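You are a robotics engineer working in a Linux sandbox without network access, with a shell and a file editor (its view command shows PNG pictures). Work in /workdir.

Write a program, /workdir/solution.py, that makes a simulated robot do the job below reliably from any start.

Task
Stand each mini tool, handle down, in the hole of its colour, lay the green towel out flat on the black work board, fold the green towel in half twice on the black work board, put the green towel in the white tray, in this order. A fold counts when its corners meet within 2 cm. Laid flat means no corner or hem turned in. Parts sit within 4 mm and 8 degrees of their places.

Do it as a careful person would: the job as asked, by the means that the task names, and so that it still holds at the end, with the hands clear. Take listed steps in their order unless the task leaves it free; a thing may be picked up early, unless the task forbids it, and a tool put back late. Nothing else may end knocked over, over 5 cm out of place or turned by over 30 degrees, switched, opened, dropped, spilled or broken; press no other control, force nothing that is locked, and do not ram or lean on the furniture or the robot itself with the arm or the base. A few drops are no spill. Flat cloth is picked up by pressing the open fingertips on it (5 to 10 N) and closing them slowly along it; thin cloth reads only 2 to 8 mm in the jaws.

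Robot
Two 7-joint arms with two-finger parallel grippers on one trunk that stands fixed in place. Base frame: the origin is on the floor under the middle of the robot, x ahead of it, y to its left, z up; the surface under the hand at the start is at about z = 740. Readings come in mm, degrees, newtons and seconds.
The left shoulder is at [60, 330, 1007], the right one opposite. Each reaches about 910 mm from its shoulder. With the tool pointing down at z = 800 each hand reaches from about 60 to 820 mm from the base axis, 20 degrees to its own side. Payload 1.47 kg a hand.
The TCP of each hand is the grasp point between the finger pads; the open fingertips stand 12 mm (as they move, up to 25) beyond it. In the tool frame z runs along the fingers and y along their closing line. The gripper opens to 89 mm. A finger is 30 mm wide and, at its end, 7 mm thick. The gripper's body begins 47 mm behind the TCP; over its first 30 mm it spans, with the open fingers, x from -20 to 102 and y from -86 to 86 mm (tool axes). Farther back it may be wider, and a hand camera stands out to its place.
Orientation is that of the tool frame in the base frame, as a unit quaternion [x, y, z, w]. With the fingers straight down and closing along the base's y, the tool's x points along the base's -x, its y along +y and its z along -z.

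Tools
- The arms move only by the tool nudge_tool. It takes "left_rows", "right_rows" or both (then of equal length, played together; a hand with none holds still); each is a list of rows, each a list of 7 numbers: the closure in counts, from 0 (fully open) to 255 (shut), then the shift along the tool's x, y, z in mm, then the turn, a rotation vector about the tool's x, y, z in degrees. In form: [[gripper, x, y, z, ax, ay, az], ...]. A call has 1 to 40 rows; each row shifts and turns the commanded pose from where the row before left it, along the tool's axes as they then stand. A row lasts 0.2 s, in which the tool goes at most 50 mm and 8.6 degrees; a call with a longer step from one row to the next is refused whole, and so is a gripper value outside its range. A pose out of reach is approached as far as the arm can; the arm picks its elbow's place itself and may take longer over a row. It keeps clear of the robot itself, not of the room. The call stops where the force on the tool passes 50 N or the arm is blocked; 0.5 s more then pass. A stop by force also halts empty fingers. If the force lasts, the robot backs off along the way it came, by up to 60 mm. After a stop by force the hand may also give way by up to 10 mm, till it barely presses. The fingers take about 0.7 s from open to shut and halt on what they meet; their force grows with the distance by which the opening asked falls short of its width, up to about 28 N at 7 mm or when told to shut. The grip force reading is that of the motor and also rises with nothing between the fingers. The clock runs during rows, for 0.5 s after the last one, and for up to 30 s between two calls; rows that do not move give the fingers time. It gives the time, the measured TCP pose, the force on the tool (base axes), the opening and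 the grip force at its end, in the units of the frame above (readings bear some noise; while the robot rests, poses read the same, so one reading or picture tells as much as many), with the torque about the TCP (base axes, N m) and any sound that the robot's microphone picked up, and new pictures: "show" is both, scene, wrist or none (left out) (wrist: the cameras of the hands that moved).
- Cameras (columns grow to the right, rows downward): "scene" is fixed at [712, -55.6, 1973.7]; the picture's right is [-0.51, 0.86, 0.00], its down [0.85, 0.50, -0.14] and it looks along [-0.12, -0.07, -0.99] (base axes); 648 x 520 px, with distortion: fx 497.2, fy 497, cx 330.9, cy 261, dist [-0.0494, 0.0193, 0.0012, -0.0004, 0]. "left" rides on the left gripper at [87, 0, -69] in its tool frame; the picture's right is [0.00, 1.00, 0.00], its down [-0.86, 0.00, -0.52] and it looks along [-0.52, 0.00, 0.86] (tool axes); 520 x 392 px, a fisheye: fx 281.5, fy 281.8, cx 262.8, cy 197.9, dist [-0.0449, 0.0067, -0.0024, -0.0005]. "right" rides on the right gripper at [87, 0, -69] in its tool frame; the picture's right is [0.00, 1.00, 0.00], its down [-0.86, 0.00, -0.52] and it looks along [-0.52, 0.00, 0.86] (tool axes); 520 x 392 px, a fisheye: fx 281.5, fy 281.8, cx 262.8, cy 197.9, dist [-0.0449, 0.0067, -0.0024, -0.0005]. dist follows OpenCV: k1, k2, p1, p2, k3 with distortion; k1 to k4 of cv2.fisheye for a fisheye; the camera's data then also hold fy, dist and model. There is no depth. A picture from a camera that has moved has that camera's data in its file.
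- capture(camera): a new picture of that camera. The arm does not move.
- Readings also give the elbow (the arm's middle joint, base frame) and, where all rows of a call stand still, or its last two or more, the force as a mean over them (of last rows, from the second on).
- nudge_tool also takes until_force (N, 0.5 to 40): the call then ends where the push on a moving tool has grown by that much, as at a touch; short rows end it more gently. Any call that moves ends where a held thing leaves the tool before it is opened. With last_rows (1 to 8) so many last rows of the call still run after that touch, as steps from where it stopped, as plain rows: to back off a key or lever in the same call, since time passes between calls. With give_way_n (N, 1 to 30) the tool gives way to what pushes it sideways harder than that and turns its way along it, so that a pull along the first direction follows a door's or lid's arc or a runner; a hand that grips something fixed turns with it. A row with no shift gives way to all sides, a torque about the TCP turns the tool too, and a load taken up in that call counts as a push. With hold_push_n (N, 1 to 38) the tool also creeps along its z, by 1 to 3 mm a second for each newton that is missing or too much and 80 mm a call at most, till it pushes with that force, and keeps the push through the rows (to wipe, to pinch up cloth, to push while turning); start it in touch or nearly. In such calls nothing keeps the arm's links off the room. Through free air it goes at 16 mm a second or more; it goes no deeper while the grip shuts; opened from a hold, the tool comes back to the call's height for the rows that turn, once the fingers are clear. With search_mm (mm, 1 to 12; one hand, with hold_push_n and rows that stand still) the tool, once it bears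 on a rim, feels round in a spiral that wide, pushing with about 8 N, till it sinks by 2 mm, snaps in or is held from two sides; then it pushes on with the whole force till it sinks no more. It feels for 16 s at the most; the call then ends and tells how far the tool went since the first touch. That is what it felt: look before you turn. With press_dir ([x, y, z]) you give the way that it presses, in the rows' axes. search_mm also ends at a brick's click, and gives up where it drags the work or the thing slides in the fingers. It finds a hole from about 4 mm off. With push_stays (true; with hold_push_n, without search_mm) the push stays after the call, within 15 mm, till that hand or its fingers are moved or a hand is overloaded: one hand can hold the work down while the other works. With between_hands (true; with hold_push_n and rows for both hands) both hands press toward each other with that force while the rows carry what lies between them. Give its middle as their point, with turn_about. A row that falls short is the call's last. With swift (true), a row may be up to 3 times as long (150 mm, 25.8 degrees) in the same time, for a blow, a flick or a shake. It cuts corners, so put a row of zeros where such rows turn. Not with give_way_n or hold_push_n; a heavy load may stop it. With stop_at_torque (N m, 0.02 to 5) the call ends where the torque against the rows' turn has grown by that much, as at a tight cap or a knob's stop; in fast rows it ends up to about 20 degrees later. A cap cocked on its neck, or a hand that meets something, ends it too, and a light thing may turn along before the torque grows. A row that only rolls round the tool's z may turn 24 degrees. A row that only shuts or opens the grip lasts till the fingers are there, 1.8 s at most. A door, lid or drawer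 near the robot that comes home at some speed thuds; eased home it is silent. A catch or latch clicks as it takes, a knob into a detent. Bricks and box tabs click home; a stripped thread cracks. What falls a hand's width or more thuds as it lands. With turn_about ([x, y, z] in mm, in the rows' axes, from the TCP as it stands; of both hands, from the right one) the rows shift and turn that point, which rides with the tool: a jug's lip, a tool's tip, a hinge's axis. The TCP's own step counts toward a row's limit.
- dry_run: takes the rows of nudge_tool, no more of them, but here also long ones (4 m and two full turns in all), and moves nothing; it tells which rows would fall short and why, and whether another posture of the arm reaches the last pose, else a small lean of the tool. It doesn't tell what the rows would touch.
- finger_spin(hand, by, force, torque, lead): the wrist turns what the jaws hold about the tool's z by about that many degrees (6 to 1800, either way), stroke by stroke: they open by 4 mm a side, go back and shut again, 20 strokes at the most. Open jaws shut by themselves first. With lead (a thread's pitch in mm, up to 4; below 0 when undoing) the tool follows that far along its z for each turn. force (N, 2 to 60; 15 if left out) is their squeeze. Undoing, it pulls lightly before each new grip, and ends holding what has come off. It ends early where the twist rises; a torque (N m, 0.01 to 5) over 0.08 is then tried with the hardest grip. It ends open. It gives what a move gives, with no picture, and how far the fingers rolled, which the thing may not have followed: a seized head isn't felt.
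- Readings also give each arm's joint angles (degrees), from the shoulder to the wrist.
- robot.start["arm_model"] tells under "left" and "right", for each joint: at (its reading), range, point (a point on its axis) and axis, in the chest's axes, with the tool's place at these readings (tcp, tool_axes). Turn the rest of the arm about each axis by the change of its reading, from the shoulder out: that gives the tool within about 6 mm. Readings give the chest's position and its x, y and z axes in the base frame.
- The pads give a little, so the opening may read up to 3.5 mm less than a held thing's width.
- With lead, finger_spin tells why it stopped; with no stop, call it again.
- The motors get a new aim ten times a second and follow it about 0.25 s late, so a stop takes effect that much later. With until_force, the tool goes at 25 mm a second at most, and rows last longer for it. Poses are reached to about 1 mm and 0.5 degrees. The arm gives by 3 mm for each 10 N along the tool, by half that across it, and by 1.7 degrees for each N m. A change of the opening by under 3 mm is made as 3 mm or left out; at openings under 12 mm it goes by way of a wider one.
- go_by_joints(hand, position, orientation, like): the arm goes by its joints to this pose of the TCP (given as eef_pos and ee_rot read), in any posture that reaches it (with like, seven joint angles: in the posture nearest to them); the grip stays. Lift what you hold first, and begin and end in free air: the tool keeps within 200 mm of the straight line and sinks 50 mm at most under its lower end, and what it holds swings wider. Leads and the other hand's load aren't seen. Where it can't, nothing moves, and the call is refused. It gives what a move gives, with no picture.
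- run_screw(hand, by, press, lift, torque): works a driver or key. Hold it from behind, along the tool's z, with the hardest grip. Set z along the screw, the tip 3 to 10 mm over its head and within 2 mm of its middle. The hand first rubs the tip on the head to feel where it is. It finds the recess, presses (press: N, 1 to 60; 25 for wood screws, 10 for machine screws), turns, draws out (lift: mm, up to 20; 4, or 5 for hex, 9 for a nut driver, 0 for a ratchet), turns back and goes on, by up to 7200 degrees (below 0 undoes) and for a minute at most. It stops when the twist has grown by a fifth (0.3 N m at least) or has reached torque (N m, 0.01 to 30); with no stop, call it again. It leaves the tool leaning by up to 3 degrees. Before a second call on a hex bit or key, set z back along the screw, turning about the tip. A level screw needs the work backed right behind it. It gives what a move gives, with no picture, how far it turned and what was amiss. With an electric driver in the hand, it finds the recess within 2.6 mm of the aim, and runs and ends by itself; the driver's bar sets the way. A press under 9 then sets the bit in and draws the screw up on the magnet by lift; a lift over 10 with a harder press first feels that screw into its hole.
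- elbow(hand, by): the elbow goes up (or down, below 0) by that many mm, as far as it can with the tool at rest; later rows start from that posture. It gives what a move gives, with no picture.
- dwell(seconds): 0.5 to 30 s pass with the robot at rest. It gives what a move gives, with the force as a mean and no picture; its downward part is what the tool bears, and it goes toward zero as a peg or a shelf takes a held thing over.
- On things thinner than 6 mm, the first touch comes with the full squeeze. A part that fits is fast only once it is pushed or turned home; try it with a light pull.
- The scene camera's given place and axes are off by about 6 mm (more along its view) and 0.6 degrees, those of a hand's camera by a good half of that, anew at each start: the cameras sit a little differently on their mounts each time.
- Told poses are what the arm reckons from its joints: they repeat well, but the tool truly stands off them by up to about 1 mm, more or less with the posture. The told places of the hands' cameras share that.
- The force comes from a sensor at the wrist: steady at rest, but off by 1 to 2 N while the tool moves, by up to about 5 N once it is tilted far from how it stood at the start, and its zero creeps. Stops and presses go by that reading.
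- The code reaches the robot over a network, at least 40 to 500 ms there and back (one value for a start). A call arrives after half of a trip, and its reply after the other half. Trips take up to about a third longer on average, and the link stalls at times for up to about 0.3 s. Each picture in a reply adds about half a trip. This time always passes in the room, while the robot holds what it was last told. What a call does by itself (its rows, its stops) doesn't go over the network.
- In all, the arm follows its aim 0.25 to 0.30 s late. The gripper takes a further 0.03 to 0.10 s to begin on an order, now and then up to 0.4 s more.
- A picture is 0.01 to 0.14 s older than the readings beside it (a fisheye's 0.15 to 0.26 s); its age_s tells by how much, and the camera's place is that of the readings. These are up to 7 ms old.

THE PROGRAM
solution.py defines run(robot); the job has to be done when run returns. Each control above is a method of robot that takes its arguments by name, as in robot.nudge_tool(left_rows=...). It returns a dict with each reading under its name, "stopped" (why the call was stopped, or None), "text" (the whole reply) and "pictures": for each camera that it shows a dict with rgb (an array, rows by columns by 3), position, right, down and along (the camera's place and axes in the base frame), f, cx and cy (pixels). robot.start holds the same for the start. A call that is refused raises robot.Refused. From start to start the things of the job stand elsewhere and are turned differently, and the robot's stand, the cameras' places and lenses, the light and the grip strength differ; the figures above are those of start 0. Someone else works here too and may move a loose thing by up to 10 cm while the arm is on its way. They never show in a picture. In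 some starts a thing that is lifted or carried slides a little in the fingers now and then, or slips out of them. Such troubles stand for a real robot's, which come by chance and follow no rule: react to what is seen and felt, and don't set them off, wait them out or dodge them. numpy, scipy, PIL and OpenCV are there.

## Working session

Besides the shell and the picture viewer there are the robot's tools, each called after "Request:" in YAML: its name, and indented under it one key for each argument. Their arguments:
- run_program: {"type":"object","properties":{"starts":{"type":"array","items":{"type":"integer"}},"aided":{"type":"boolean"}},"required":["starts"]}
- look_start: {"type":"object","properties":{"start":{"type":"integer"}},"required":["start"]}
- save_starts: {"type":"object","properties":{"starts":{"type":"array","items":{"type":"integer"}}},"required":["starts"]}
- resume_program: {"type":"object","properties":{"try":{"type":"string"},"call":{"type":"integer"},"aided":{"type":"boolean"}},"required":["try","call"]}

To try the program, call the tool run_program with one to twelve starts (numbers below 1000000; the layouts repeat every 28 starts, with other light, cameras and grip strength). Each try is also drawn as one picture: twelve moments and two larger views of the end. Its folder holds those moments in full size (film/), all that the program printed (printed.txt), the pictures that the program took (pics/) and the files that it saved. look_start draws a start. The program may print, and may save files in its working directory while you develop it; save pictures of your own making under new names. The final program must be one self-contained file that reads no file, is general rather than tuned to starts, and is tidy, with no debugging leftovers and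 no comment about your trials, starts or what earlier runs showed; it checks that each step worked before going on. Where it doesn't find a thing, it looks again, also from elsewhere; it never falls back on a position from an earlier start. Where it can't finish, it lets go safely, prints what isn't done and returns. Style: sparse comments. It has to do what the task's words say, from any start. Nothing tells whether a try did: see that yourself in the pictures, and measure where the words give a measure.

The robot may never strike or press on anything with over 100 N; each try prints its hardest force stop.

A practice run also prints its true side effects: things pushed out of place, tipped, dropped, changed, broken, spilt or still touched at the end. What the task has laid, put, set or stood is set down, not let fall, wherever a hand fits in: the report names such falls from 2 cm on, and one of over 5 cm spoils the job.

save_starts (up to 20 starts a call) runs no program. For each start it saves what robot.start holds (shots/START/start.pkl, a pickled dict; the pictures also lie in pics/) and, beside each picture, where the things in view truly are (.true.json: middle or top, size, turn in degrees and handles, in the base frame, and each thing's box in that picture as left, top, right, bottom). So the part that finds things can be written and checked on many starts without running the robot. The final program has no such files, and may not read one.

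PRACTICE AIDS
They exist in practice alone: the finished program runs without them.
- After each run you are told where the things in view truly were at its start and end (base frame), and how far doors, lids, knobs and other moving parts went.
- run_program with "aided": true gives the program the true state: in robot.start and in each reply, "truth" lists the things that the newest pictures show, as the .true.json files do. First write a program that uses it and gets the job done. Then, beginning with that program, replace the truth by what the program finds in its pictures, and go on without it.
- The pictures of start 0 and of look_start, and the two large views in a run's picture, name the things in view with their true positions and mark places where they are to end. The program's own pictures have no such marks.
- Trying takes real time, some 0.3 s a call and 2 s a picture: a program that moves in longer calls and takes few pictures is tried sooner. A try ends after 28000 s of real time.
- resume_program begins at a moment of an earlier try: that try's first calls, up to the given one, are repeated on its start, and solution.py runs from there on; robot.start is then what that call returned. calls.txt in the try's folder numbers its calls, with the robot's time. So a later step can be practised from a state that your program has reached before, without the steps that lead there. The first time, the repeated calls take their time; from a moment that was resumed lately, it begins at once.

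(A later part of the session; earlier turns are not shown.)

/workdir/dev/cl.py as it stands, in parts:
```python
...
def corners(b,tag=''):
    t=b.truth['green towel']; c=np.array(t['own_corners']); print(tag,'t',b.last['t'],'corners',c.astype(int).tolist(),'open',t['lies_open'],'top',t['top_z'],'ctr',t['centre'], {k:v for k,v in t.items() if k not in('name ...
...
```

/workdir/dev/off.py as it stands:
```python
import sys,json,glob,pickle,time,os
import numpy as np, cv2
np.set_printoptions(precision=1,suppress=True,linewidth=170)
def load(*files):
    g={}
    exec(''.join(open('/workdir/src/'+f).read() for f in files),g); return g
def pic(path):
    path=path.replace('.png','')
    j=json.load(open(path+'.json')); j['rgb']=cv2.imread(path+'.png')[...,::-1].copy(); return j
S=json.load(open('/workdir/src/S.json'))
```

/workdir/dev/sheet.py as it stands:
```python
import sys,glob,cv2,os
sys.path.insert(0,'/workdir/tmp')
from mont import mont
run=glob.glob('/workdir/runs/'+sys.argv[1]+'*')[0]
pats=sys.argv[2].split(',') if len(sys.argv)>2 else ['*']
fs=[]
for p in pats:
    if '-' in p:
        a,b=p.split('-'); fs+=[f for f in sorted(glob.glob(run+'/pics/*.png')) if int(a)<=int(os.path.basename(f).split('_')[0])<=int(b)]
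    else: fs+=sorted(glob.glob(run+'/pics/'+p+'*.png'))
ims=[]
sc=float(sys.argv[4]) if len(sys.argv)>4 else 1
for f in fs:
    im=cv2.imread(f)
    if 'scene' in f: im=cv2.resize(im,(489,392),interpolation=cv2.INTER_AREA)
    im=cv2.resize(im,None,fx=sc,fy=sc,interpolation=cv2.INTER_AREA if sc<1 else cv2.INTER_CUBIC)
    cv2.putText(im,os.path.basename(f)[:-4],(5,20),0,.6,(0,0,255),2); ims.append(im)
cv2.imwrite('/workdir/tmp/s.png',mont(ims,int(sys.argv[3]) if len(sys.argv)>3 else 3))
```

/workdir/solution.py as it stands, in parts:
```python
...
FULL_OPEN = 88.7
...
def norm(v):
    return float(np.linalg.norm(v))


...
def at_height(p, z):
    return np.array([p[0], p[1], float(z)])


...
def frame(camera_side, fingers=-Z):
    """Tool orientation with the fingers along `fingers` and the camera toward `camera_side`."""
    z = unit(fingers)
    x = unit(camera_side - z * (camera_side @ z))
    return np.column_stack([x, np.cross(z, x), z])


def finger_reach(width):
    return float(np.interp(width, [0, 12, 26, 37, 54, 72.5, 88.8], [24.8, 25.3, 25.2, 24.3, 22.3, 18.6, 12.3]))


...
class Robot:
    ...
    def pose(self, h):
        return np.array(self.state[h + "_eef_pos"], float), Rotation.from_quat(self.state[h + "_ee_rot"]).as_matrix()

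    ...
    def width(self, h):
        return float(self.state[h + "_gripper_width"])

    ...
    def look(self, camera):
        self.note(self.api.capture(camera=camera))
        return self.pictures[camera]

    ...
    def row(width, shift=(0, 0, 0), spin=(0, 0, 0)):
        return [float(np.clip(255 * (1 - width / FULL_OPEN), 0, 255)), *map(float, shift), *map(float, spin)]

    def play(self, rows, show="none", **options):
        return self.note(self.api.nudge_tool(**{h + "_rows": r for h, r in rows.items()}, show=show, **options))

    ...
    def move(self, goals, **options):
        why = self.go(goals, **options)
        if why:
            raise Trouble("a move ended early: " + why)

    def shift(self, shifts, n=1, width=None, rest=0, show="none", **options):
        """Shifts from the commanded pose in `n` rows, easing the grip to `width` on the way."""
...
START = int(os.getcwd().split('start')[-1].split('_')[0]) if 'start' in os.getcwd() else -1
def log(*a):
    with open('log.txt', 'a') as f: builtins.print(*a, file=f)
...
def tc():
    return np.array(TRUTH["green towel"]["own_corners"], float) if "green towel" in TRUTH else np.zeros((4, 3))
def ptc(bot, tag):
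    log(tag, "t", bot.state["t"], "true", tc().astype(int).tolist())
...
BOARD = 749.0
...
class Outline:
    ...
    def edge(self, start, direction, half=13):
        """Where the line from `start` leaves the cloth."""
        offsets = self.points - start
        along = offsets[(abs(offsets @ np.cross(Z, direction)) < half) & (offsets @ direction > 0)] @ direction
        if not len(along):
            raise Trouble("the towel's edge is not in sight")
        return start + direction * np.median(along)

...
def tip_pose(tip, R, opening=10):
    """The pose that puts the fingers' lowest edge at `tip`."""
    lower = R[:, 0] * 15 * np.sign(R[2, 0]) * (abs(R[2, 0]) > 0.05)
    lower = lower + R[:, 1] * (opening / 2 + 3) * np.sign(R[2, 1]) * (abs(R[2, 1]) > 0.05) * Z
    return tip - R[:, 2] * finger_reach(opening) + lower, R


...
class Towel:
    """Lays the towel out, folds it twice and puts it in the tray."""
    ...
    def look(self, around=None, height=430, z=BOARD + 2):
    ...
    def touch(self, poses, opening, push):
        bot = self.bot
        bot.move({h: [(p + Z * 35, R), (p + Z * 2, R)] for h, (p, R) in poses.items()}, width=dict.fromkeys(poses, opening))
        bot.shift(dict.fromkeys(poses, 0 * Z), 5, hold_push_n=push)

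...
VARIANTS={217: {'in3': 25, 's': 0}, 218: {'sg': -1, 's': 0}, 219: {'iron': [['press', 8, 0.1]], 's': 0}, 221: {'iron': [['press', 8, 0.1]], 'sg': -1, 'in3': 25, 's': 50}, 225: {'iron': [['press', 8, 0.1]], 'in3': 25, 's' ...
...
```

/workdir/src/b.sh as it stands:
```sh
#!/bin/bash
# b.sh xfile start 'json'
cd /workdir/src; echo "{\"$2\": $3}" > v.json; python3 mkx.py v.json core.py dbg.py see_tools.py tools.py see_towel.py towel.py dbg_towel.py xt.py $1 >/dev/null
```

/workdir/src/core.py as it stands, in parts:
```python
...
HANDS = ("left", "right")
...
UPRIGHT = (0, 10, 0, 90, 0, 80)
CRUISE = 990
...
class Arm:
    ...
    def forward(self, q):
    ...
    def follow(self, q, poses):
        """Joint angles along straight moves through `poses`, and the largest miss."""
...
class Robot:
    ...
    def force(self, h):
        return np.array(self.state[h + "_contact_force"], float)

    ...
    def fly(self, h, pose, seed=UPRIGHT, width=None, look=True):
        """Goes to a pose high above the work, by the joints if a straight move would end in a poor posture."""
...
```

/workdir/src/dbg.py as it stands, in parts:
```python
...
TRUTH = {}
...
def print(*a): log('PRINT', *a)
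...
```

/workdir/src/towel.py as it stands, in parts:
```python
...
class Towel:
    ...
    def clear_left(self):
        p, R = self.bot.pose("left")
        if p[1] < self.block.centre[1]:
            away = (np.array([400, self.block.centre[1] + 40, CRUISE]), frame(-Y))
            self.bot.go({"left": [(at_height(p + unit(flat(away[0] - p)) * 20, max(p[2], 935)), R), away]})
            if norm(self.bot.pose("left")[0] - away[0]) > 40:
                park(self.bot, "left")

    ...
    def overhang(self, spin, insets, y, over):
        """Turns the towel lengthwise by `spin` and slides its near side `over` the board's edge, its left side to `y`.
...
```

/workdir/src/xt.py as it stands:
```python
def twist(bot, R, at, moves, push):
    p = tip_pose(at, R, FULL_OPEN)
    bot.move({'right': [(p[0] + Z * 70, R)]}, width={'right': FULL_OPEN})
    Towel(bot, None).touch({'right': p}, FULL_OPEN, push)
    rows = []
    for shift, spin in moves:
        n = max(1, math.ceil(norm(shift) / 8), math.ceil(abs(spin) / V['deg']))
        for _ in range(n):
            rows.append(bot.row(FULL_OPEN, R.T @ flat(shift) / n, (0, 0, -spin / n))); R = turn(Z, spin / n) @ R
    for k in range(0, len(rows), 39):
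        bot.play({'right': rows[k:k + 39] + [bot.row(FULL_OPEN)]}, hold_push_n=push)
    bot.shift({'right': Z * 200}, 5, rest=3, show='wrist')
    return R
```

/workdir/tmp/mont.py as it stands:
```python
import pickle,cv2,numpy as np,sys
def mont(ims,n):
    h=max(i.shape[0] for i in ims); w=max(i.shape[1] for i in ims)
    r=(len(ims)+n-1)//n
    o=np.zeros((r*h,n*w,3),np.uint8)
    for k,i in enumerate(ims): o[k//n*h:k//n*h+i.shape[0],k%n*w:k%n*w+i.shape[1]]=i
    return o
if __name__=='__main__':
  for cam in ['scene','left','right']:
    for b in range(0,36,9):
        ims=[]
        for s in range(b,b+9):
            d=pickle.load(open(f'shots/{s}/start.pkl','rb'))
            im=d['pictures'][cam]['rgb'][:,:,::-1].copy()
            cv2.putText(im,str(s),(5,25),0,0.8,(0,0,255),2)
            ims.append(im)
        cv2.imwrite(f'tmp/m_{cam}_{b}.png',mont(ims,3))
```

View /workdir/runs/041_start226/film.png

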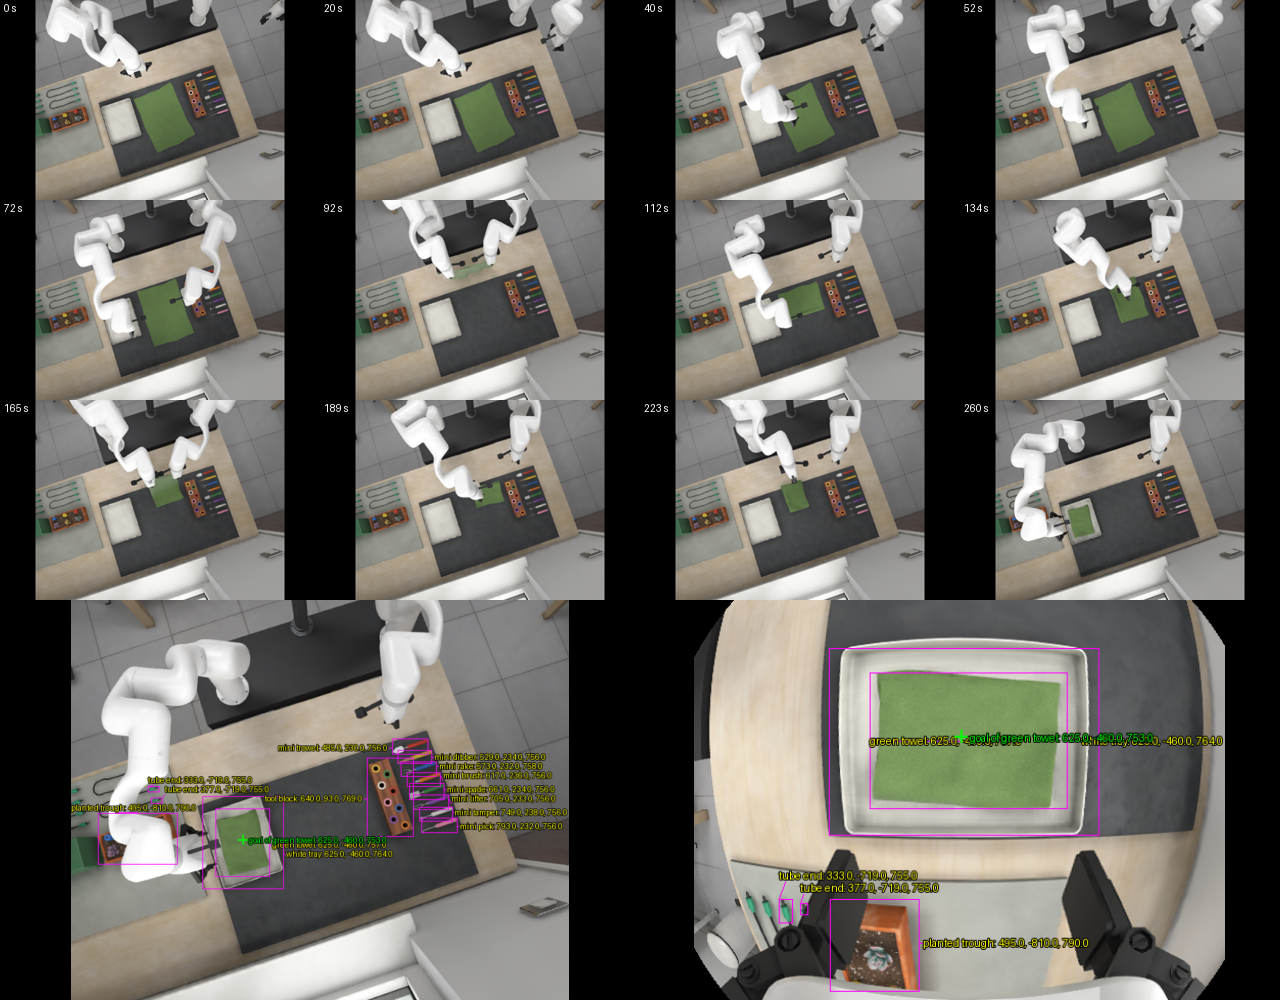

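```bash
cd /workdir; for d in runs/03[3-9]_start* ; do f=$d/log.txt; [ -f $f ] || continue; g3=$(grep -h GAP3 $f | sed -E 's/ \[[0-9. ]+\] \[[0-9. ]+\] t.*//; s/GAP3 //; s/, -?[0-9]+\]/]/g'); [ -z "$g3" ] && continue; v=$(grep -m1 '^{' $f | tr -d "' "); def=$(grep -m1 '^V = dict' $d/solution.py | grep -oE "(over3|f3|in3)=[0-9]+" | tr '\n' ' '); r=$(grep -h ready $f | sed -E 's/ t .*//; s/ +ready //; s/, -?[0-9]+\]/]/g'); g2=$(grep -h GAP2 $f | awk '{print $3}'); w=$(grep -h 'raised r' $f | grep -oE 'w[0-9.]+' | tr '\n' ' '); echo "${d#runs/} $v $def| G2 $g2 $r | $w| $g3"; done | cut -c1-230
```

```text
033_start84 {f:20,s:0} in3=58 f3=26 | G2 25  | |  MAX 40 rel [[-4, 15], [-1, 40], [4, 36]]
033_start85 {f:24,s:0} in3=58 f3=26 | G2 22  | |  MAX 146 rel [[-114, 68], [-118, 87], [-113, 79]]
033_start86 {f:30,s:0} in3=58 f3=26 | G2 17  | |  MAX 65 rel [[-34, 42], [-51, 41], [-34, 30]]
033_start88 {f:37,s:0} in3=58 f3=26 | G2 15  | |  MAX 18 rel [[-5, 3], [4, 4], [11, -6]]
033_start89 {f:24,s:100} in3=58 f3=26 | G2 25  | |  MAX 54 rel [[-20, 28], [-20, 51], [-10, 44]]
033_start90 {f:20,te:6,s:0} in3=58 f3=26 | G2 13  | |  MAX 130 rel [[-29, 92], [-26, 108], [-104, 4]]
033_start96 {f:24,s:-100} in3=58 f3=26 | G2 39  | |  MAX 123 rel [[-117, 40], [-103, 42], [-96, 66]]
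033_start99 {f:30,te:6,s:-50} in3=58 f3=26 | G2 24  | |  MAX 41 rel [[-18, 14], [-15, 39], [-12, 32]]
034_start112 {b1:-3,over3:14,f3:30,in3:58,over:10,s:0} over3=16 in3=58 f3=26 | G2 24  | |  MAX 25 rel [[-1, 8], [3, 25], [2, 2]]
034_start113 {b1:-1,over3:14,f3:37,in3:40,over:10,s:0} over3=16 in3=58 f3=26 | G2 34  | |  MAX 134 rel [[-9, 77], [-4, 66], [-74, -40]]
034_start114 {b1:0,over3:14,f3:30,in3:40,over:13,s:0} over3=16 in3=58 f3=26 | G2 12  | |  MAX 30 rel [[-11, 21], [-15, 26], [-13, 13]]
034_start115 {b1:2,over3:14,f3:37,in3:58,over:13,s:-50} over3=16 in3=58 f3=26 | G2 16  | |  MAX 13 rel [[-12, 4], [-6, 8], [-3, -4]]
034_start116 {b1:-3,over3:18,f3:37,in3:58,over:10,s:0} over3=16 in3=58 f3=26 | G2 28  | |  MAX 166 rel [[-139, 63], [-142, 86], [-139, 65]]
034_start117 {b1:-1,over3:18,f3:32,in3:58,over:10,s:100} over3=16 in3=58 f3=26 | G2 15  | |  MAX 15 rel [[-5, 4], [-15, 2], [-11, -10]]
034_start122 {b1:2,over3:18,f3:32,in3:40,over:13,s:0} over3=16 in3=58 f3=26 | G2 26  | |  MAX 26 rel [[-3, 6], [-4, 26], [-3, 4]]
034_start124 {b1:-3,over3:22,f3:37,in3:40,over:10,s:-100} over3=16 in3=58 f3=26 | G2 74  | |  MAX 73 rel [[-18, 1], [-15, 8], [-8, -65]]
034_start125 {b1:-1,over3:22,f3:44,in3:58,over:10,s:0} over3=16 in3=58 f3=26 | G2 21  | |  MAX 27 rel [[-2, 16], [-13, 6], [-12, -9]]
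034_start128 {b1:2,over3:22,f3:37,in3:58,over:13,s:-100} over3=16 in3=58 f3=26 | G2 11  | |  MAX 20 rel [[-8, 10], [-20, 4], [-17, -6]]
037_start140 {tools:1,s:0} over3=18 in3=50 f3=31 | G2 14  | |  MAX 23 rel [[-4, 7], [-20, 13], [-18, -1]]
037_start143 {tools:1,s:-50} over3=18 in3=50 f3=31 | G2 15  | |  MAX 184 rel [[-162, 36], [-179, 43], [-175, 28]]
037_start145 {tools:1,s:100} over3=18 in3=50 f3=31 | G2 14  | |  MAX 154 rel [[-137, 59], [-138, 61], [-146, 50]]
037_start147 {tools:1,s:0} over3=18 in3=50 f3=31 | G2 13  | |  MAX 13 rel [[-5, 4], [-2, 7], [0, -6]]
037_start148 {tools:1,s:0} over3=18 in3=50 f3=31 | G2 13  | |  MAX 16 rel [[-5, 5], [-3, 6], [4, -4]]
037_start152 {tools:1,s:-100} over3=18 in3=50 f3=31 | G2 204  | |  MAX 207 rel [[-128, -14], [-140, -13], [67, -27]]
037_start154 {tools:1,s:-100} over3=18 in3=50 f3=31 | G2 15  | |  MAX 148 rel [[-139, 53], [-139, 53], [-137, 41]]
037_start162 {tools:1,s:0} over3=18 in3=50 f3=31 | G2 12  | |  MAX 12 rel [[-6, 4], [-4, 9], [0, -2]]
037_start164 {tools:1,s:50} over3=18 in3=50 f3=31 | G2 22  | |  MAX 148 rel [[-116, 59], [-130, 71], [-129, 56]]
037_start166 {tools:1,s:-100} over3=18 in3=50 f3=31 | G2 16  | |  MAX 17 rel [[-6, 6], [-5, 17], [-1, 7]]
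037_start167 {tools:1,s:50} over3=18 in3=50 f3=31 | G2 15  | |  MAX 20 rel [[-1, 8], [-11, 9], [-13, -6]]
038_start169 {over3:24,f3:47,dx:-4,tools:1,s:0} over3=18 in3=50 f3=31 | G2 21  | |  MAX 21 rel [[-4, 5], [2, 11], [10, -6]]
038_start171 {over3:28,f3:43,dx:-4,pl:15,pr:25,s:-50} over3=18 in3=50 f3=31 | G2 33  | |  MAX 149 rel [[-119, 91], [-129, 67], [-96, 92]]
038_start173 {over3:24,f3:43,dx:0,tools:1,s:100} over3=18 in3=50 f3=31 | G2 14  | |  MAX 26 rel [[1, 13], [-17, 5], [-11, -10]]
038_start177 {over3:26,f3:45,dx:-7,pl:15,pr:25,s:0} over3=18 in3=50 f3=31 | G2 20  | |  MAX 188 rel [[23, 49], [-161, 88], [-160, 76]]
038_start178 {over3:28,f3:47,dx:0,pl:15,pr:25,s:0} over3=18 in3=50 f3=31 | G2 18  | |  MAX 149 rel [[-126, 69], [-126, 80], [-123, 71]]
038_start180 {over3:24,f3:43,dx:-4,s:-100} over3=18 in3=50 f3=31 | G2 19  | |  MAX 15 rel [[-11, 7], [-11, 5], [-5, -6]]
038_start183 {over3:28,f3:43,dx:-4,pl:15,pr:25,s:-50} over3=18 in3=50 f3=31 | G2 22  | |  MAX 155 rel [[-135, 38], [-152, 34], [-149, 12]]
038_start184 {over3:24,f3:47,dx:-4,s:-100} over3=18 in3=50 f3=31 | G2 22  | |  MAX 25 rel [[-11, -1], [-16, 0], [-13, -21]]
038_start185 {over3:22,f3:40,dx:-7,tools:1,s:0} over3=18 in3=50 f3=31 | G2 20  | |  MAX 212 rel [[39, 39], [-173, 20], [-172, 12]]
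038_start188 {over3:26,f3:45,dx:-4,tools:1,s:0} over3=18 in3=50 f3=31 | G2 15  | |  MAX 27 rel [[-21, 15], [-25, 12], [-20, 3]]
038_start191 {over3:22,f3:45,dx:-4,pl:15,pr:25,s:0} over3=18 in3=50 f3=31 | G2 12  | |  MAX 27 rel [[0, 13], [-18, 0], [-14, -11]]
038_start194 {over3:28,f3:47,dx:-4,pl:15,pr:25,s:-100} over3=18 in3=50 f3=31 | G2 23  | |  MAX 28 rel [[-3, 12], [-3, 15], [2, 2]]
039_start197 {s:0} over3=20 in3=0 f3=40 | G2 22  MAX 22 rel [[3, 7], [19, 12], [-2, 9]] | |  MAX 55 rel [[-31, 36], [-33, 45], [-38, 27]]
039_start198 {drape:1,s:0} over3=20 in3=0 f3=40 | G2 13  MAX 13 rel [[8, 6], [8, 6], [-5, 3]] | |  MAX 129 rel [[4, 102], [12, 97], [-34, -21]]
039_start200 {s:0} over3=20 in3=0 f3=40 | G2 204  MAX 202 rel [[25, -31], [-113, -168], [-3, -2]] | |  MAX 142 rel [[52, 89], [120, -35], [49, -13]]
039_start202 {drape:1,s:0} over3=20 in3=0 f3=40 | G2 14  MAX 14 rel [[7, 8], [5, 9], [-7, 5]] | |  MAX 154 rel [[42, 131], [53, 126], [-14, -13]]
039_start206 {f3:50,over3:24,s:0} over3=20 in3=0 f3=40 | G2 25  MAX 26 rel [[4, 9], [20, 8], [-6, 8]] | |  MAX 51 rel [[-35, 22], [-32, 40], [-33, 26]]
039_start208 {drape:1,f3:50,over3:24,s:-100} over3=20 in3=0 f3=40 | G2 21  MAX 20 rel [[9, 5], [16, 12], [10, 8]] | |  MAX 22 rel [[-15, 1], [-21, 8], [-14, -4]]
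039_start209 {in3:125,s:0} over3=20 in3=0 f3=40 | G2 13  MAX 13 rel [[9, 7], [9, 7], [-4, 5]] | |  MAX 87 rel [[-85, 22], [-83, 21], [-83, 4]]
039_start211 {drape:1,in3:125,s:-50} over3=20 in3=0 f3=40 | G2 13  MAX 14 rel [[2, 11], [1, 10], [-11, 7]] | |  MAX 13 rel [[-12, 6], [-5, 6], [-4, -2]]
039_start212 {mode:D,s:-100} over3=20 in3=0 f3=40 | G2 21  MAX 20 rel [[19, 3], [16, -9], [10, 9]] | |  MAX 29 rel [[6, -22], [29, -4], [16, 2]]
039_start213 {mode:D,drape:1,s:0} over3=20 in3=0 f3=40 | G2 16  MAX 17 rel [[10, -4], [15, -8], [9, 1]] | |  MAX 18 rel [[2, -18], [12, -12], [8, -1]]
039_start214 {mode:D,f3:31,over3:17,s:0} over3=20 in3=0 f3=40 | G2 30  MAX 29 rel [[7, -5], [6, -29], [3, -3]] | |  MAX 64 rel [[36, -30], [36, -54], [37, -28]]
039_start216 {mode:D,drape:1,f3:31,over3:17,s:0} over3=20 in3=0 f3=40 | G2 13  MAX 13 rel [[8, -7], [8, -8], [4, 5]] | |  MAX 66 rel [[0, -39], [35, 16], [22, 24]]
```

```bash
cd /workdir/src; cat > xg.py <<'E'

def slide_jaws(bot, w0, w1, fixed, push, n, rest=2, show='none'):
    R = bot.pose('right')[1]; ws = np.linspace(w0, w1, n + 1)
    rows = [bot.row(b, R.T @ (fixed * (a - b) / 2 + Z * (finger_reach(max(b, 10)) - finger_reach(max(a, 10))))) for a, b in zip(ws, ws[1:])]
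    bot.asked['right'] = w1
    return bot.play({'right': rows + [bot.row(w1)] * rest}, show, hold_push_n=push)
def rel():
    t = tc(); return 'MAX %d %s' % (max(norm(a - b) for a in t for b in t), (t - t[3])[:3, :2].astype(int).tolist())
def cycle(T, across='x', inside=12, lateral=80, w=FULL_OPEN, push=10, asym=1, n=18, up=70, spread=7, sweep=(25, 10), shots=0):
    bot = T.bot
    seen = T.look(T.seen.centre, 300, BOARD + 4); u, v = seen.u, seen.v
    if across == 'x':
        d = u; side = v; edge = seen.edge(seen.corners[3] - v * lateral - u * 60, -u)
    else:
        d = v; side = u; edge = seen.edge(seen.corners[3] - u * lateral - v * 60, -v)
    c = at_height(edge + d * (inside + w / 2), BOARD + 4)
    R = frame(side); pose = tip_pose(c, R, w)
    before = rel()
    bot.move({'right': [(pose[0] + Z * 70, R)]}, width={'right': w})
    T.touch({'right': pose}, w, push)
    slide_jaws(bot, w, 10, d * asym, push, n, 0)
    slide_jaws(bot, 10, 0, 0 * d, push, 2, 3, 'wrist' if shots else 'none')
    w0, shut = bot.width('right'), rel(); z0 = bot.pose('right')[0][2]
    bot.shift({'right': Z * up + d * sweep[0] + side * -sweep[1]}, 6, rest=3, show='wrist' if shots else 'none')
    w1, lifted, zs = bot.width('right'), rel(), tc()[:, 2].astype(int)
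    bot.shift({'right': -Z * (up - 2) - d * sweep[0] + side * sweep[1]}, 10)
    bot.shift({'right': 0 * Z}, 4, hold_push_n=spread); laid = rel()
    slide_jaws(bot, w1, w, d * asym, spread, n)
    bot.shift({'right': Z * 80}, 4, rest=2)
    log('CYC', before, '| w %.1f %.1f' % (w0, w1), 'shut', shut, 'up', lifted, zs, 'laid', laid, '| after', rel())
E
cat > x18.py <<'E'

V = {}
def run(robot):
    V.update(VARIANTS[START]); bot = Robot(robot); T = Towel(bot, None); ptc(bot, 'begin')
    T.look(tc().mean(0) - [75, 105, 0], 300, BOARD + 4)
    for t in V['tests']:
        log(t); cycle(T, shots=1, **t)
    T.look(T.seen.centre, 300, BOARD + 4)
E
sed -i 's/xt.py \$1/xg.py $1/' b.sh; sh b.sh x18.py 202 '{"tests":[{},{"inside":-8},{"asym":0,"inside":30}]}'; tail -3 /workdir/solution.py | head -1
```

```text
    try: _run(robot)
```

Request:
resume_program:
  try: "runs/039_start202"
  call: 71
  aided: true

```text
start 202: the program ran to its end; ended at 320 s after 35 calls; force stops 0; side effects: none; picture: runs/042_start202/film.png
truly, at the start (base frame, mm): mini trowel middle [485.0, 230.0, 756.0], turned 179.0 degrees; mini dibber middle [529.0, 234.0, 756.0], turned 179.0 degrees; mini rake middle [573.0, 232.0, 758.0], turned 179.0 degrees; mini brush middle [617.0, 236.0, 756.0], turned 178.0 degrees; mini spade middle [661.0, 234.0, 756.0], turned 179.0 degrees; mini lifter middle [705.0, 233.0, 756.0], turned 179.0 degrees; mini tamper middle [749.0, 238.0, 756.0], turned 179.0 degrees; mini pick middle [793.0, 232.0, 756.0], turned 180.0 degrees; green towel middle [669.0, -176.0, 750.0], its own corners [[460.0, -11.0, 750.0], [447.0, -311.0, 752.0], [869.0, -333.0, 750.0], [882.0, -33.0, 750.0]], 100% lying open; black work board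 top [725.0, -135.0, 749.0], turned -90.0 degrees; tray top [625.0, -460.0, 753.0], turned -90.0 degrees; black work board middle [725.0, -135.0, 744.0], turned -90.0 degrees; white tray middle [625.0, -460.0, 764.0], turned -90.0 degrees
truly, at the end (base frame, mm): mini trowel middle [485.0, 230.0, 756.0], turned 179.0 degrees; mini dibber middle [529.0, 234.0, 756.0], turned 179.0 degrees; mini rake middle [573.0, 232.0, 758.0], turned 179.0 degrees; mini brush middle [617.0, 236.0, 756.0], turned 178.0 degrees; mini spade middle [661.0, 234.0, 756.0], turned 179.0 degrees; mini lifter middle [705.0, 233.0, 756.0], turned 179.0 degrees; mini tamper middle [749.0, 238.0, 756.0], turned 179.0 degrees; mini pick middle [793.0, 232.0, 756.0], turned 180.0 degrees; green towel middle [582.0, -68.0, 763.0], its own corners [[587.0, 36.0, 750.0], [625.0, 40.0, 750.0], [592.0, 44.0, 768.0], [588.0, 4.0, 770.0]], 19% lying open; black work board top [725.0, -135.0, 749.0], turned -90.0 degrees; tray top [625.0, -460.0, 753.0], turned -90.0 degrees; black work board middle [725.0, -135.0, 744.0], turned -90.0 degrees; tool block middle [640.0, 93.0, 769.0], turned 0.0 degrees; white tray middle [625.0, -460.0, 764.0], turned -90.0 degrees
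```

```bash
cd /workdir; d=$(ls -d runs/* | tail -1); echo $d; cut -c1-330 $d/log.txt; ls $d/pics | grep png | tr '\n' ' '
```

```text
runs/042_start202
begin t 219.0 true [[625, 22, 751], [624, 22, 753], [611, 19, 755], [618, 14, 750]]
  look t 221.1 centre [544.7 -75.8] yaw -3.3 [150.5 143. ] [209.1 201.5] area 0.242 true [[625, 22], [624, 22], [611, 19], [618, 14]] err [-74.8 -95. ]
{}
  look t 223.5 centre [544.5 -75.3] yaw -3.3 [149.4 144.1] [208.2 202.5] area 0.242 true [[625, 22], [624, 22], [611, 19], [618, 14]] err [-75.  -94.5]
CYC MAX 14 [[7, 8], [6, 8], [-7, 5]] | w 14.8 5.0 shut MAX 17 [[0, 13], [-1, 13], [-6, 2]] up MAX 59 [[24, 22], [30, 20], [29, -7]] [787 796 802 750] laid MAX 39 [[24, 29], [25, 27], [14, 7]] | after MAX 40 [[27, 30], [23, 33], [7, 17]]
{'inside': -8}
  look t 254.2 centre [551.5 -67.3] yaw 7.5 [140.4 147.8] [199.3 204.3] area 0.235 true [[610, 42], [606, 45], [590, 29], [583, 12]] err [-45.8 -99.3]
CYC MAX 40 [[27, 30], [23, 33], [7, 17]] | w 18.4 14.0 shut MAX 42 [[29, 31], [27, 28], [23, 3]] up MAX 40 [[25, 28], [28, 29], [15, 19]] [750 751 764 750] laid MAX 66 [[58, 27], [60, 28], [38, 22]] | after MAX 66 [[58, 27], [60, 29], [37, 23]]
{'asym': 0, 'inside': 30}
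  look t 284.3 centre [565.2 -67.3] yaw 4.0 [135.7 144.1] [195.1 203.7] area 0.220 true [[626, 39], [628, 41], [605, 35], [568, 12]] err [-41.5 -99. ]
CYC MAX 66 [[58, 27], [60, 29], [37, 23]] | w 8.3 7.9 shut MAX 38 [[16, 26], [22, 26], [10, 21]] up MAX 39 [[4, 26], [15, 27], [14, 20]] [802 805 826 830] laid MAX 39 [[17, 24], [24, 25], [11, 21]] | after MAX 55 [[-1, 32], [37, 36], [4, 40]]
  look t 319.7 centre [588.2 -63.8] yaw 7.5 [ 95.8 110.2] [195.7 193.5] area 0.171 true [[587, 36], [625, 40], [592, 44], [588, 4]] err [ -9.8 -94.8]
100_right.png 101_right.png 102_right.png 108_right.png 109_right.png 115_right.png 121_right.png 122_right.png 128_right.png 134_right.png 135_right.png 141_right.png 
```

```bash
cd /workdir; python3 dev/sheet.py 042_start202 102-141 4 0.75
```

```text
(no output)
```

View /workdir/tmp/s.png

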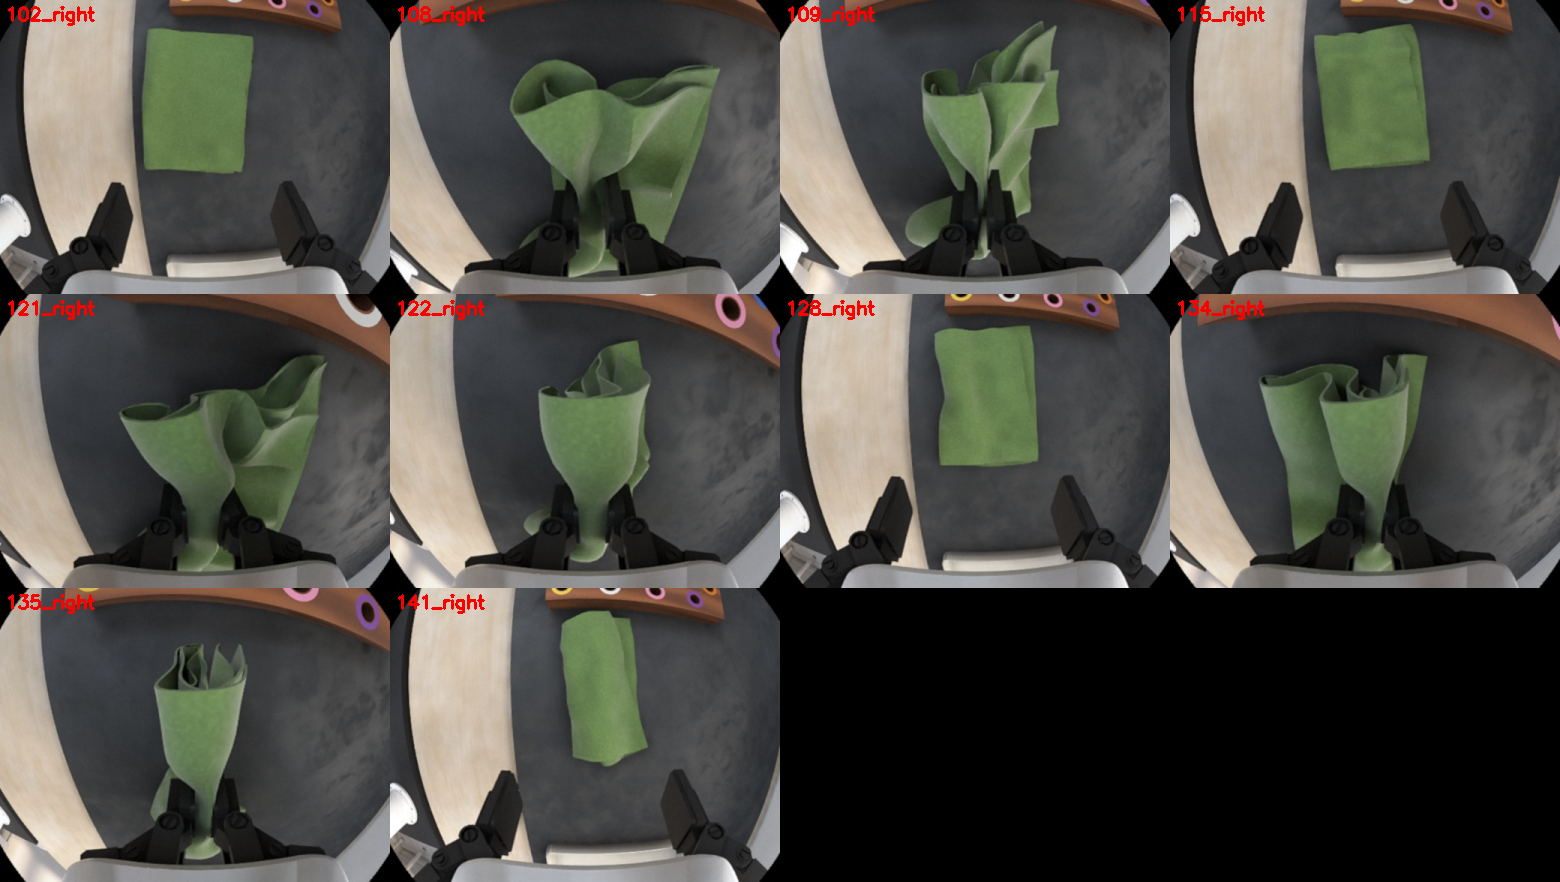

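```bash
cd /workdir/dev; cat > ik2.py <<'E'
from off import *
g=load('core.py'); globals().update({k:v for k,v in g.items() if not k.startswith('__')})
st=pickle.load(open('/workdir/shots/1/start.pkl','rb'))
arms={h:Arm(st,h) for h in HANDS}
A=arms['right']
for y in (0,-50,-100,-150,-200,-250):
  for side in (1,-1):
    for th in (55,65):
        er=math.radians(90-th); z=np.array([math.cos(er),0,-math.sin(er)])
        R=frame(side*Y,z); p=np.array([455,y,760.])-z*25
        res=[]
        for q7 in (-150,-60,60,150):
            tr,m=A.follow([*UPRIGHT,q7],[(at_height(p+X*60,900),frame(side*Y)),(p,R)])
            if m<1: res.append(tr[-1])
        if res:
            q=min(res,key=lambda q:abs(q[6])); pts=A.forward(q)[2]
            print(y,'cam',side,th,q.round(),'elbow',pts[3].round(),'wrist',pts[5].round())
        else: print(y,'cam',side,th,'none')
E
python3 ik2.py; cd ..; grep -h -B1 -A3 "ready" runs/041_start226/log.txt runs/041_start239/log.txt | cut -c1-200; grep -n -i "scoop" src/*.py | head; ls tmp | head -40
```

```text
0 cam 1 55 [  47.   23.    8.  135. -109.   47.   62.] elbow [ 165. -208. 1257.] wrist [271. -35. 971.]
0 cam 1 65 [  50.   27.   10.  136. -113.   61.   71.] elbow [ 169. -187. 1244.] wrist [239. -25. 940.]
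0 cam -1 55 [125.  64. -63. 144.   7. -12. 169.] elbow [ -58.  -78. 1113.] wrist [224. -75. 904.]
0 cam -1 65 [132.  79. -60. 143.  24. -11. 169.] elbow [-102.  -82. 1037.] wrist [202. -75. 862.]
-50 cam 1 55 [  37.   18.   13.  143. -116.   47.   66.] elbow [ 165. -236. 1269.] wrist [272. -81. 973.]
-50 cam 1 65 [  40.   23.   15.  144. -120.   63.   74.] elbow [ 176. -215. 1255.] wrist [239. -71. 941.]
-50 cam -1 55 [123.  63. -63. 152.   6. -21. 169.] elbow [ -50.  -77. 1118.] wrist [ 224. -125.  904.]
-50 cam -1 65 [130.  77. -57. 151.  24. -21. 169.] elbow [ -93.  -78. 1045.] wrist [ 203. -125.  862.]
-100 cam 1 55 [  25.   14.   19.  149. -125.   47.   70.] elbow [ 163. -263. 1278.] wrist [ 273. -126.  974.]
-100 cam 1 65 [  28.   20.   22.  151. -127.   65.   77.] elbow [ 182. -244. 1264.] wrist [ 240. -117.  942.]
-100 cam -1 55 [120.  63. -62. 159.   4. -31. 170.] elbow [ -35.  -70. 1117.] wrist [ 225. -175.  905.]
-100 cam -1 65 [126.  76. -54. 157.  24. -31. 170.] elbow [ -75.  -68. 1049.] wrist [ 203. -175.  863.]
-150 cam 1 55 [  10.   11.   26.  155. -134.   47.   73.] elbow [ 157. -289. 1285.] wrist [ 274. -173.  975.]
-150 cam 1 65 [  12.   18.   29.  158. -136.   66.   78.] elbow [ 186. -277. 1271.] wrist [ 240. -165.  942.]
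-150 cam -1 55 [-67. -64. 119. 164.   4. -42. 168.] elbow [  -6.  -59. 1112.] wrist [ 223. -224.  903.]
-150 cam -1 65 [-63. -75. 130. 163.  26. -43. 168.] elbow [ -38.  -52. 1051.] wrist [ 202. -224.  860.]
-200 cam 1 55 [ -11.    9.   38.  160. -145.   46.   75.] elbow [ 150. -314. 1290.] wrist [ 275. -219.  976.]
-200 cam 1 65 [ -11.   18.   41.  164. -147.   69.   78.] elbow [ 191. -321. 1274.] wrist [ 240. -216.  942.]
-200 cam -1 55 [-77. -67. 121. 168.   2. -54. 167.] elbow [  39.  -47. 1097.] wrist [ 223. -274.  902.]
-200 cam -1 65 [-75. -76. 134. 166.  25. -57. 167.] elbow [  19.  -38. 1044.] wrist [ 201. -274.  859.]
-250 cam 1 55 [-92. -68. 125. 170.   1. -68. -19.] elbow [ 112.  -49. 1089.] wrist [ 218. -322.  895.]
-250 cam 1 65 [-92. -77. 138. 167.  24. -74. -18.] elbow [ 106.  -37. 1037.] wrist [ 199. -322.  853.]
-250 cam -1 55 [-98. -61. 130. 169.   6. -69. 151.] elbow [ 137.  -66. 1120.] wrist [ 211. -316.  885.]
-250 cam -1 65 [-98. -72. 141. 166.  26. -77. 154.] elbow [ 134.  -47. 1059.] wrist [ 195. -318.  845.]
  overhang [18.8] edge 445.4 t 221.1 true [[426, -96, 749], [426, -102, 752], [429, -110, 754], [433, -100, 748]]
  ready  MAX 15 rel [[-7, 4, 1], [-7, -2, 4], [-4, -10, 6]] t 221.1 true [[426, -96, 749], [426, -102, 752], [429, -110, 754], [433, -100, 748]]
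  shown [0.0] t 225.0 true [[426, -96, 749], [426, -102, 752], [429, -110, 754], [433, -100, 748]]
  closed l p[399.9 128.9 993.3] F[-0.3  0.6 -0.4] w39.5 g0 | r p[ 458.7 -147.   780.8] F[-2.4  0.3  7.4] w7.2 g22
  shut t 235.1 true [[451, -97, 775], [455, -103, 777], [466, -109, 774], [448, -103, 764]]
--
  overhang [16.4] edge 446.0 t 213.1 true [[429, -93, 750], [427, -100, 752], [428, -112, 755], [438, -97, 750]]
  ready  MAX 19 rel [[-9, 4, 0], [-11, -3, 2], [-10, -15, 5]] t 213.1 true [[429, -93, 750], [427, -100, 752], [428, -112, 755], [438, -97, 750]]
  shown [0.0] t 218.6 true [[429, -93, 750], [427, -100, 752], [428, -112, 755], [438, -97, 750]]
  closed l p[399.   79.1 992.1] F[0.3 0.  0. ] w40.0 g0 | r p[ 458.8 -142.8  784.5] F[0.1 1.1 6.8] w4.7 g22
  shut t 228.3 true [[444, -99, 774], [453, -103, 778], [462, -110, 777], [444, -113, 759]]
src/x10.py:3:def scoop_pose(lip, R, w):
src/x10.py:17:    bot.move({h: [scoop_pose(np.array([V['x0'] - 25, y, 758]), Rof(e), w)]}, width={h: w}); st('above')
src/x10.py:22:        bot.move({h: [scoop_pose(lip, Rof(e), w)]}, step=5, degrees=4, look=k in V['shots']); st('step %d' % k)
src/x10.py:23:    R = Rof(e); poses = [bot.pose(h)] + [scoop_pose(lip + Z * 6 * k / 8, R, w * (1 - k / 8)) for k in range(1, 9)]
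a.png
b.png
d1.py
hov.pkl
k.py
l0.png
l7.png
lay.py
m_left_0.png
m_left_18.png
m_left_27.png
m_left_9.png
m_right_0.png
m_right_18.png
m_right_27.png
m_right_9.png
m_scene_0.png
m_scene_18.png
m_scene_27.png
m_scene_9.png
mont.py
s.png
s1.png
te.py
```

```bash
cd /workdir; cat src/x10.py; for f in $(grep -l "step 0" runs/*/log.txt); do echo == $f; grep -E "^V|^VARIANTS" $(dirname $f)/solution.py | cut -c1-400; cut -c1-200 $f | head -24; done
```

```text
V = dict(w=88.7, inset=20, side=-1, edge=445, path=[(-12, 0, 62), (5, 0, 62), (10, 10, 55), (17, 22, 42), (27, 30, 30), (45, 22, 28)], shots=[1, 2, 3, 4, 5], x0=432, h='left')
def scoop_pose(lip, R, w):
    down = R[:, 1] * -np.sign(R[2, 1])
    return lip - R[:, 2] * finger_reach(w) - down * w / 2, R
def run(robot):
    V.update(VARIANTS[START]); log(VARIANTS[START]); h = V['h']
    bot = Robot(robot); T = Towel(bot, None); ptc(bot, 'begin')
    t = tc(); w = V['w']; y = min(t[0, 1], t[3, 1]) - V['inset']
    def Rof(e): return frame(V['side'] * Y, X * math.cos(math.radians(e)) - Z * math.sin(math.radians(e)))
    def lipnow():
        p, R = bot.pose(h); w = bot.width(h)
        return p + R[:, 2] * finger_reach(w) + R[:, 1] * -np.sign(R[2, 1]) * w / 2
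    def st(tag):
        log(tag, 'lip', lipnow(), 'F', bot.force(h), 'w %.1f' % bot.width(h), tc()[[0, 3]].astype(int).tolist())
    e = V['path'][0][2]
    bot.move({h: [scoop_pose(np.array([V['x0'] - 25, y, 758]), Rof(e), w)]}, width={h: w}); st('above')
    bot.shift({h: -Z * 20}, 12, until_force=3); st('table')
    z0 = lipnow()[2] + 0.7; log('expected', 740 + 7 * math.cos(math.radians(e)))
    for k, (dx, dz, e) in enumerate(V['path']):
        lip = np.array([V['x0'] + dx, y, z0 + dz])
        bot.move({h: [scoop_pose(lip, Rof(e), w)]}, step=5, degrees=4, look=k in V['shots']); st('step %d' % k)
    R = Rof(e); poses = [bot.pose(h)] + [scoop_pose(lip + Z * 6 * k / 8, R, w * (1 - k / 8)) for k in range(1, 9)]
    bot.play({h: [bot.row(w * (1 - k / 8), R.T @ (poses[k][0] - poses[k - 1][0])) for k in range(1, 9)] + [bot.row(0)] * 4}, 'wrist'); bot.asked[h] = 0; st('shut')
    bot.move({h: [(bot.pose(h)[0] + Z * 60 + X * 20, R)]}, step=12, look=True); st('lifted')
== runs/025_start57/log.txt
V = dict(w=88.7, inset=20, side=-1, edge=445, path=[(-12, 0, 62), (5, 0, 62), (10, 10, 55), (17, 22, 42), (27, 30, 30), (45, 22, 28)], shots=[1, 2, 3, 4, 5], x0=432, h='left')
VARIANTS={57: {'s': 0}}
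{'s': 0}
begin t 116.8 true [[426, 14, 747], [423, -286, 747], [428, -289, 743], [433, 10, 747]]
above lip [407.1 -10.  757.9] F [0.1 0.1 0.4] w 88.9 [[426, 14, 747], [433, 10, 747]]
table lip [407.1  -9.5 742.7] F [0.2 0.3 1.7] w 88.9 [[426, 14, 747], [433, 10, 747]]
expected 743.2863009395012
step 0 lip [420.  -10.  743.7] F [0.  0.3 0.8] w 88.9 [[426, 14, 747], [433, 10, 747]]
step 1 lip [437.  -10.  743.2] F [0.2 0.1 0.9] w 88.9 [[436, 14, 748], [440, 9, 745]]
step 2 lip [441.4 -10.8 753.4] F [0.2 0.6 0.9] w 88.9 [[435, 12, 774], [446, 7, 755]]
step 3 lip [449.6  -9.4 765.5] F [0.9 0.8 1.2] w 88.9 [[435, 10, 779], [446, -2, 750]]
step 4 lip [458.6 -10.2 773. ] F [1.4 0.8 1.6] w 88.9 [[455, 1, 803], [446, -5, 757]]
step 5 lip [476.5  -9.4 765.4] F [1.7 0.9 1.9] w 88.9 [[511, -6, 787], [468, -8, 750]]
shut lip [477.1 -10.4 771.7] F [1.9 1.  1.9] w 0.0 [[501, -20, 804], [469, -5, 762]]
lifted lip [496.4 -10.4 832.1] F [1.9 1.1 1.7] w 0.0 [[432, 14, 749], [440, 9, 748]]
```

```bash
cd /workdir/src; cat > xg.py <<'E'

def rel():
    t = tc(); return 'MAX %d %s' % (max(norm(a - b) for a in t for b in t), (t - t[3])[:3, :2].astype(int).tolist())
def scoop_pose(lip, tilt, w, u=X):
    R = frame(np.cross(Z, u), u * math.sin(math.radians(tilt)) - Z * math.cos(math.radians(tilt)))
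    return lip - R[:, 2] * finger_reach(w) + R[:, 1] * np.sign(R[2, 1] + 1e-6 * (R[:, 1] @ u)) * w / 2, R
def scoop(T, spot, tilt=55, w=34, path=((-1.5, 0), (0, 9), (12, 9)), pin=0, shots=1):
    bot, h, E = T.bot, 'right', T.board_edge
    def st(tag):
        t = tc(); log('  ', tag, 'F', bot.force(h), 'w %.1f' % bot.width(h), 'x', (t[[3, 0, 1, 2], 0] - E).round().astype(int), 'z', (t[[3, 0, 1, 2], 2] - BOARD).astype(int), 'cx', TRUTH['green towel']['centre'][0])
    lip = np.array([E - 38, spot[1], BOARD + 4])
    bot.move({h: [scoop_pose(lip + [40, 0, 130], 20, w), scoop_pose(lip + Z * 40, tilt, w), scoop_pose(lip, tilt, w)]}, width={h: w}, step=30)
    if pin:
        pose = tip_pose(at_height(spot + X * pin, BOARD + 4), frame(-Y))
        bot.fly('left', (at_height(pose[0], CRUISE), pose[1]), look=False)
        bot.move({'left': [(pose[0] + Z * 35, pose[1]), (pose[0] + Z * 2, pose[1])]}, width={'left': 8})
    bot.shift({h: -Z * 16}, 12, until_force=3)
    if pin: bot.shift({'left': 0 * Z}, 4, hold_push_n=4, push_stays=True)
    z0 = lip[2] + bot.pose(h)[0][2] - scoop_pose(lip, tilt, w)[0][2] + 0.7
    st('table lip %.1f' % (z0 - BOARD))
    for k, (dx, dz) in enumerate(path):
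        bot.move({h: [scoop_pose(np.array([E + dx, spot[1], z0 + dz]), tilt, w)]}, step=4, look=shots); st('step %d' % k)
    bot.shift({h: 0 * Z}, 8, width=0, rest=3, show='wrist' if shots else 'none'); st('shut')
    if pin:
        bot.shift({'left': Z * 120}, 4); T.clear_left()
def carry(T, spot, depth, end, u=X, grip=22, tilt=25, shots=1):
    bot, h = T.bot, 'right'
    hang = depth - grip + 8
    tip = np.array([T.board_edge + 15, spot[1], BOARD])
    bot.move({h: [scoop_pose(tip + Z * 100 + X * 30, 25, 5), scoop_pose(tip + Z * (hang + 45) + X * (hang - 10), 5, 5)]}, step=20, look=shots)
    log('   hanging w %.1f' % bot.width(h), rel())
    path = [(hang + 10, hang + 45, 0)] + [(a * hang, b * hang + 8, t) for a, b, t in ((1.04, 1, 0), (0.75, 0.84, 5), (0.35, 0.45, tilt), (0.08, 0.1, tilt), (0, 0, tilt))]
    bot.move({h: [scoop_pose(end + u * a + Z * b, max(t, 12), 5, u) for a, b, t in path]}, step=14, look=shots)
    log('   laid', rel())
    R = bot.pose(h)[1]; down = R[:, 1] * -np.sign(R[2, 1])
    bot.shift({h: -down * 11}, 4, width=26, rest=1)
    bot.shift({h: -u * 35}, 7)
    bot.shift({h: Z * 90}, 4)
E
cat > x18.py <<'E'

V = dict(shots=1)
def run(robot):
    V.update(VARIANTS[START]); bot = Robot(robot); T = Towel(bot, None); ptc(bot, 'begin')
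    T.look(tc().mean(0) - [75, 105, 0], 300, BOARD + 4); T.board_edge = 445.0; T.lane = -140; spin = 90
    for t in V['tests']:
        log(t); spot = T.overhang(spin, [t.pop('in3', 50)], -100, t.pop('over', 17))[0]; spin = 0
        log('READY', rel()); depth = T.seen.lengths.mean()
        scoop(T, spot, **t)
        carry(T, spot, depth, np.array([490, spot[1], BOARD]))
        T.look(np.array([570, -175, BOARD]), 300, BOARD + 4); log('AFTER', rel())
E
sh b.sh x18.py 202 '{"tests":[{},{"pin":115}]}'
```

```text
(no output)
```

Request:
resume_program:
  try: "runs/039_start202"
  call: 71
  aided: true

```text
start 202: the program ran to its end; ended at 337 s after 46 calls; force stops 0; side effects: none; picture: runs/043_start202/film.png
truly, at the start (base frame, mm): mini trowel middle [485.0, 230.0, 756.0], turned 179.0 degrees; mini dibber middle [529.0, 234.0, 756.0], turned 179.0 degrees; mini rake middle [573.0, 232.0, 758.0], turned 179.0 degrees; mini brush middle [617.0, 236.0, 756.0], turned 178.0 degrees; mini spade middle [661.0, 234.0, 756.0], turned 179.0 degrees; mini lifter middle [705.0, 233.0, 756.0], turned 179.0 degrees; mini tamper middle [749.0, 238.0, 756.0], turned 179.0 degrees; mini pick middle [793.0, 232.0, 756.0], turned 180.0 degrees; green towel middle [669.0, -176.0, 750.0], its own corners [[460.0, -11.0, 750.0], [447.0, -311.0, 752.0], [869.0, -333.0, 750.0], [882.0, -33.0, 750.0]], 100% lying open; black work board top [725.0, -135.0, 749.0], turned -90.0 degrees; tray top [625.0, -460.0, 753.0], turned -90.0 degrees; black work board middle [725.0, -135.0, 744.0], turned -90.0 degrees; white tray middle [625.0, -460.0, 764.0], turned -90.0 degrees
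truly, at the end (base frame, mm): mini trowel middle [485.0, 230.0, 756.0], turned 179.0 degrees; mini dibber middle [529.0, 234.0, 756.0], turned 179.0 degrees; mini rake middle [573.0, 232.0, 758.0], turned 179.0 degrees; mini brush middle [617.0, 236.0, 756.0], turned 178.0 degrees; mini spade middle [661.0, 234.0, 756.0], turned 179.0 degrees; mini lifter middle [705.0, 233.0, 756.0], turned 179.0 degrees; mini tamper middle [749.0, 238.0, 756.0], turned 179.0 degrees; mini pick middle [793.0, 232.0, 756.0], turned 180.0 degrees; green towel middle [529.0, -171.0, 752.0], its own corners [[426.0, -94.0, 748.0], [431.0, -95.0, 753.0], [433.0, -109.0, 755.0], [433.0, -101.0, 748.0]], 26% lying open; black work board top [725.0, -135.0, 749.0], turned -90.0 degrees; tray top [625.0, -460.0, 753.0], turned -90.0 degrees; black work board middle [725.0, -135.0, 744.0], turned -90.0 degrees; tool block middle [640.0, 93.0, 769.0], turned 0.0 degrees; white tray middle [625.0, -460.0, 764.0], turned -90.0 degrees
```

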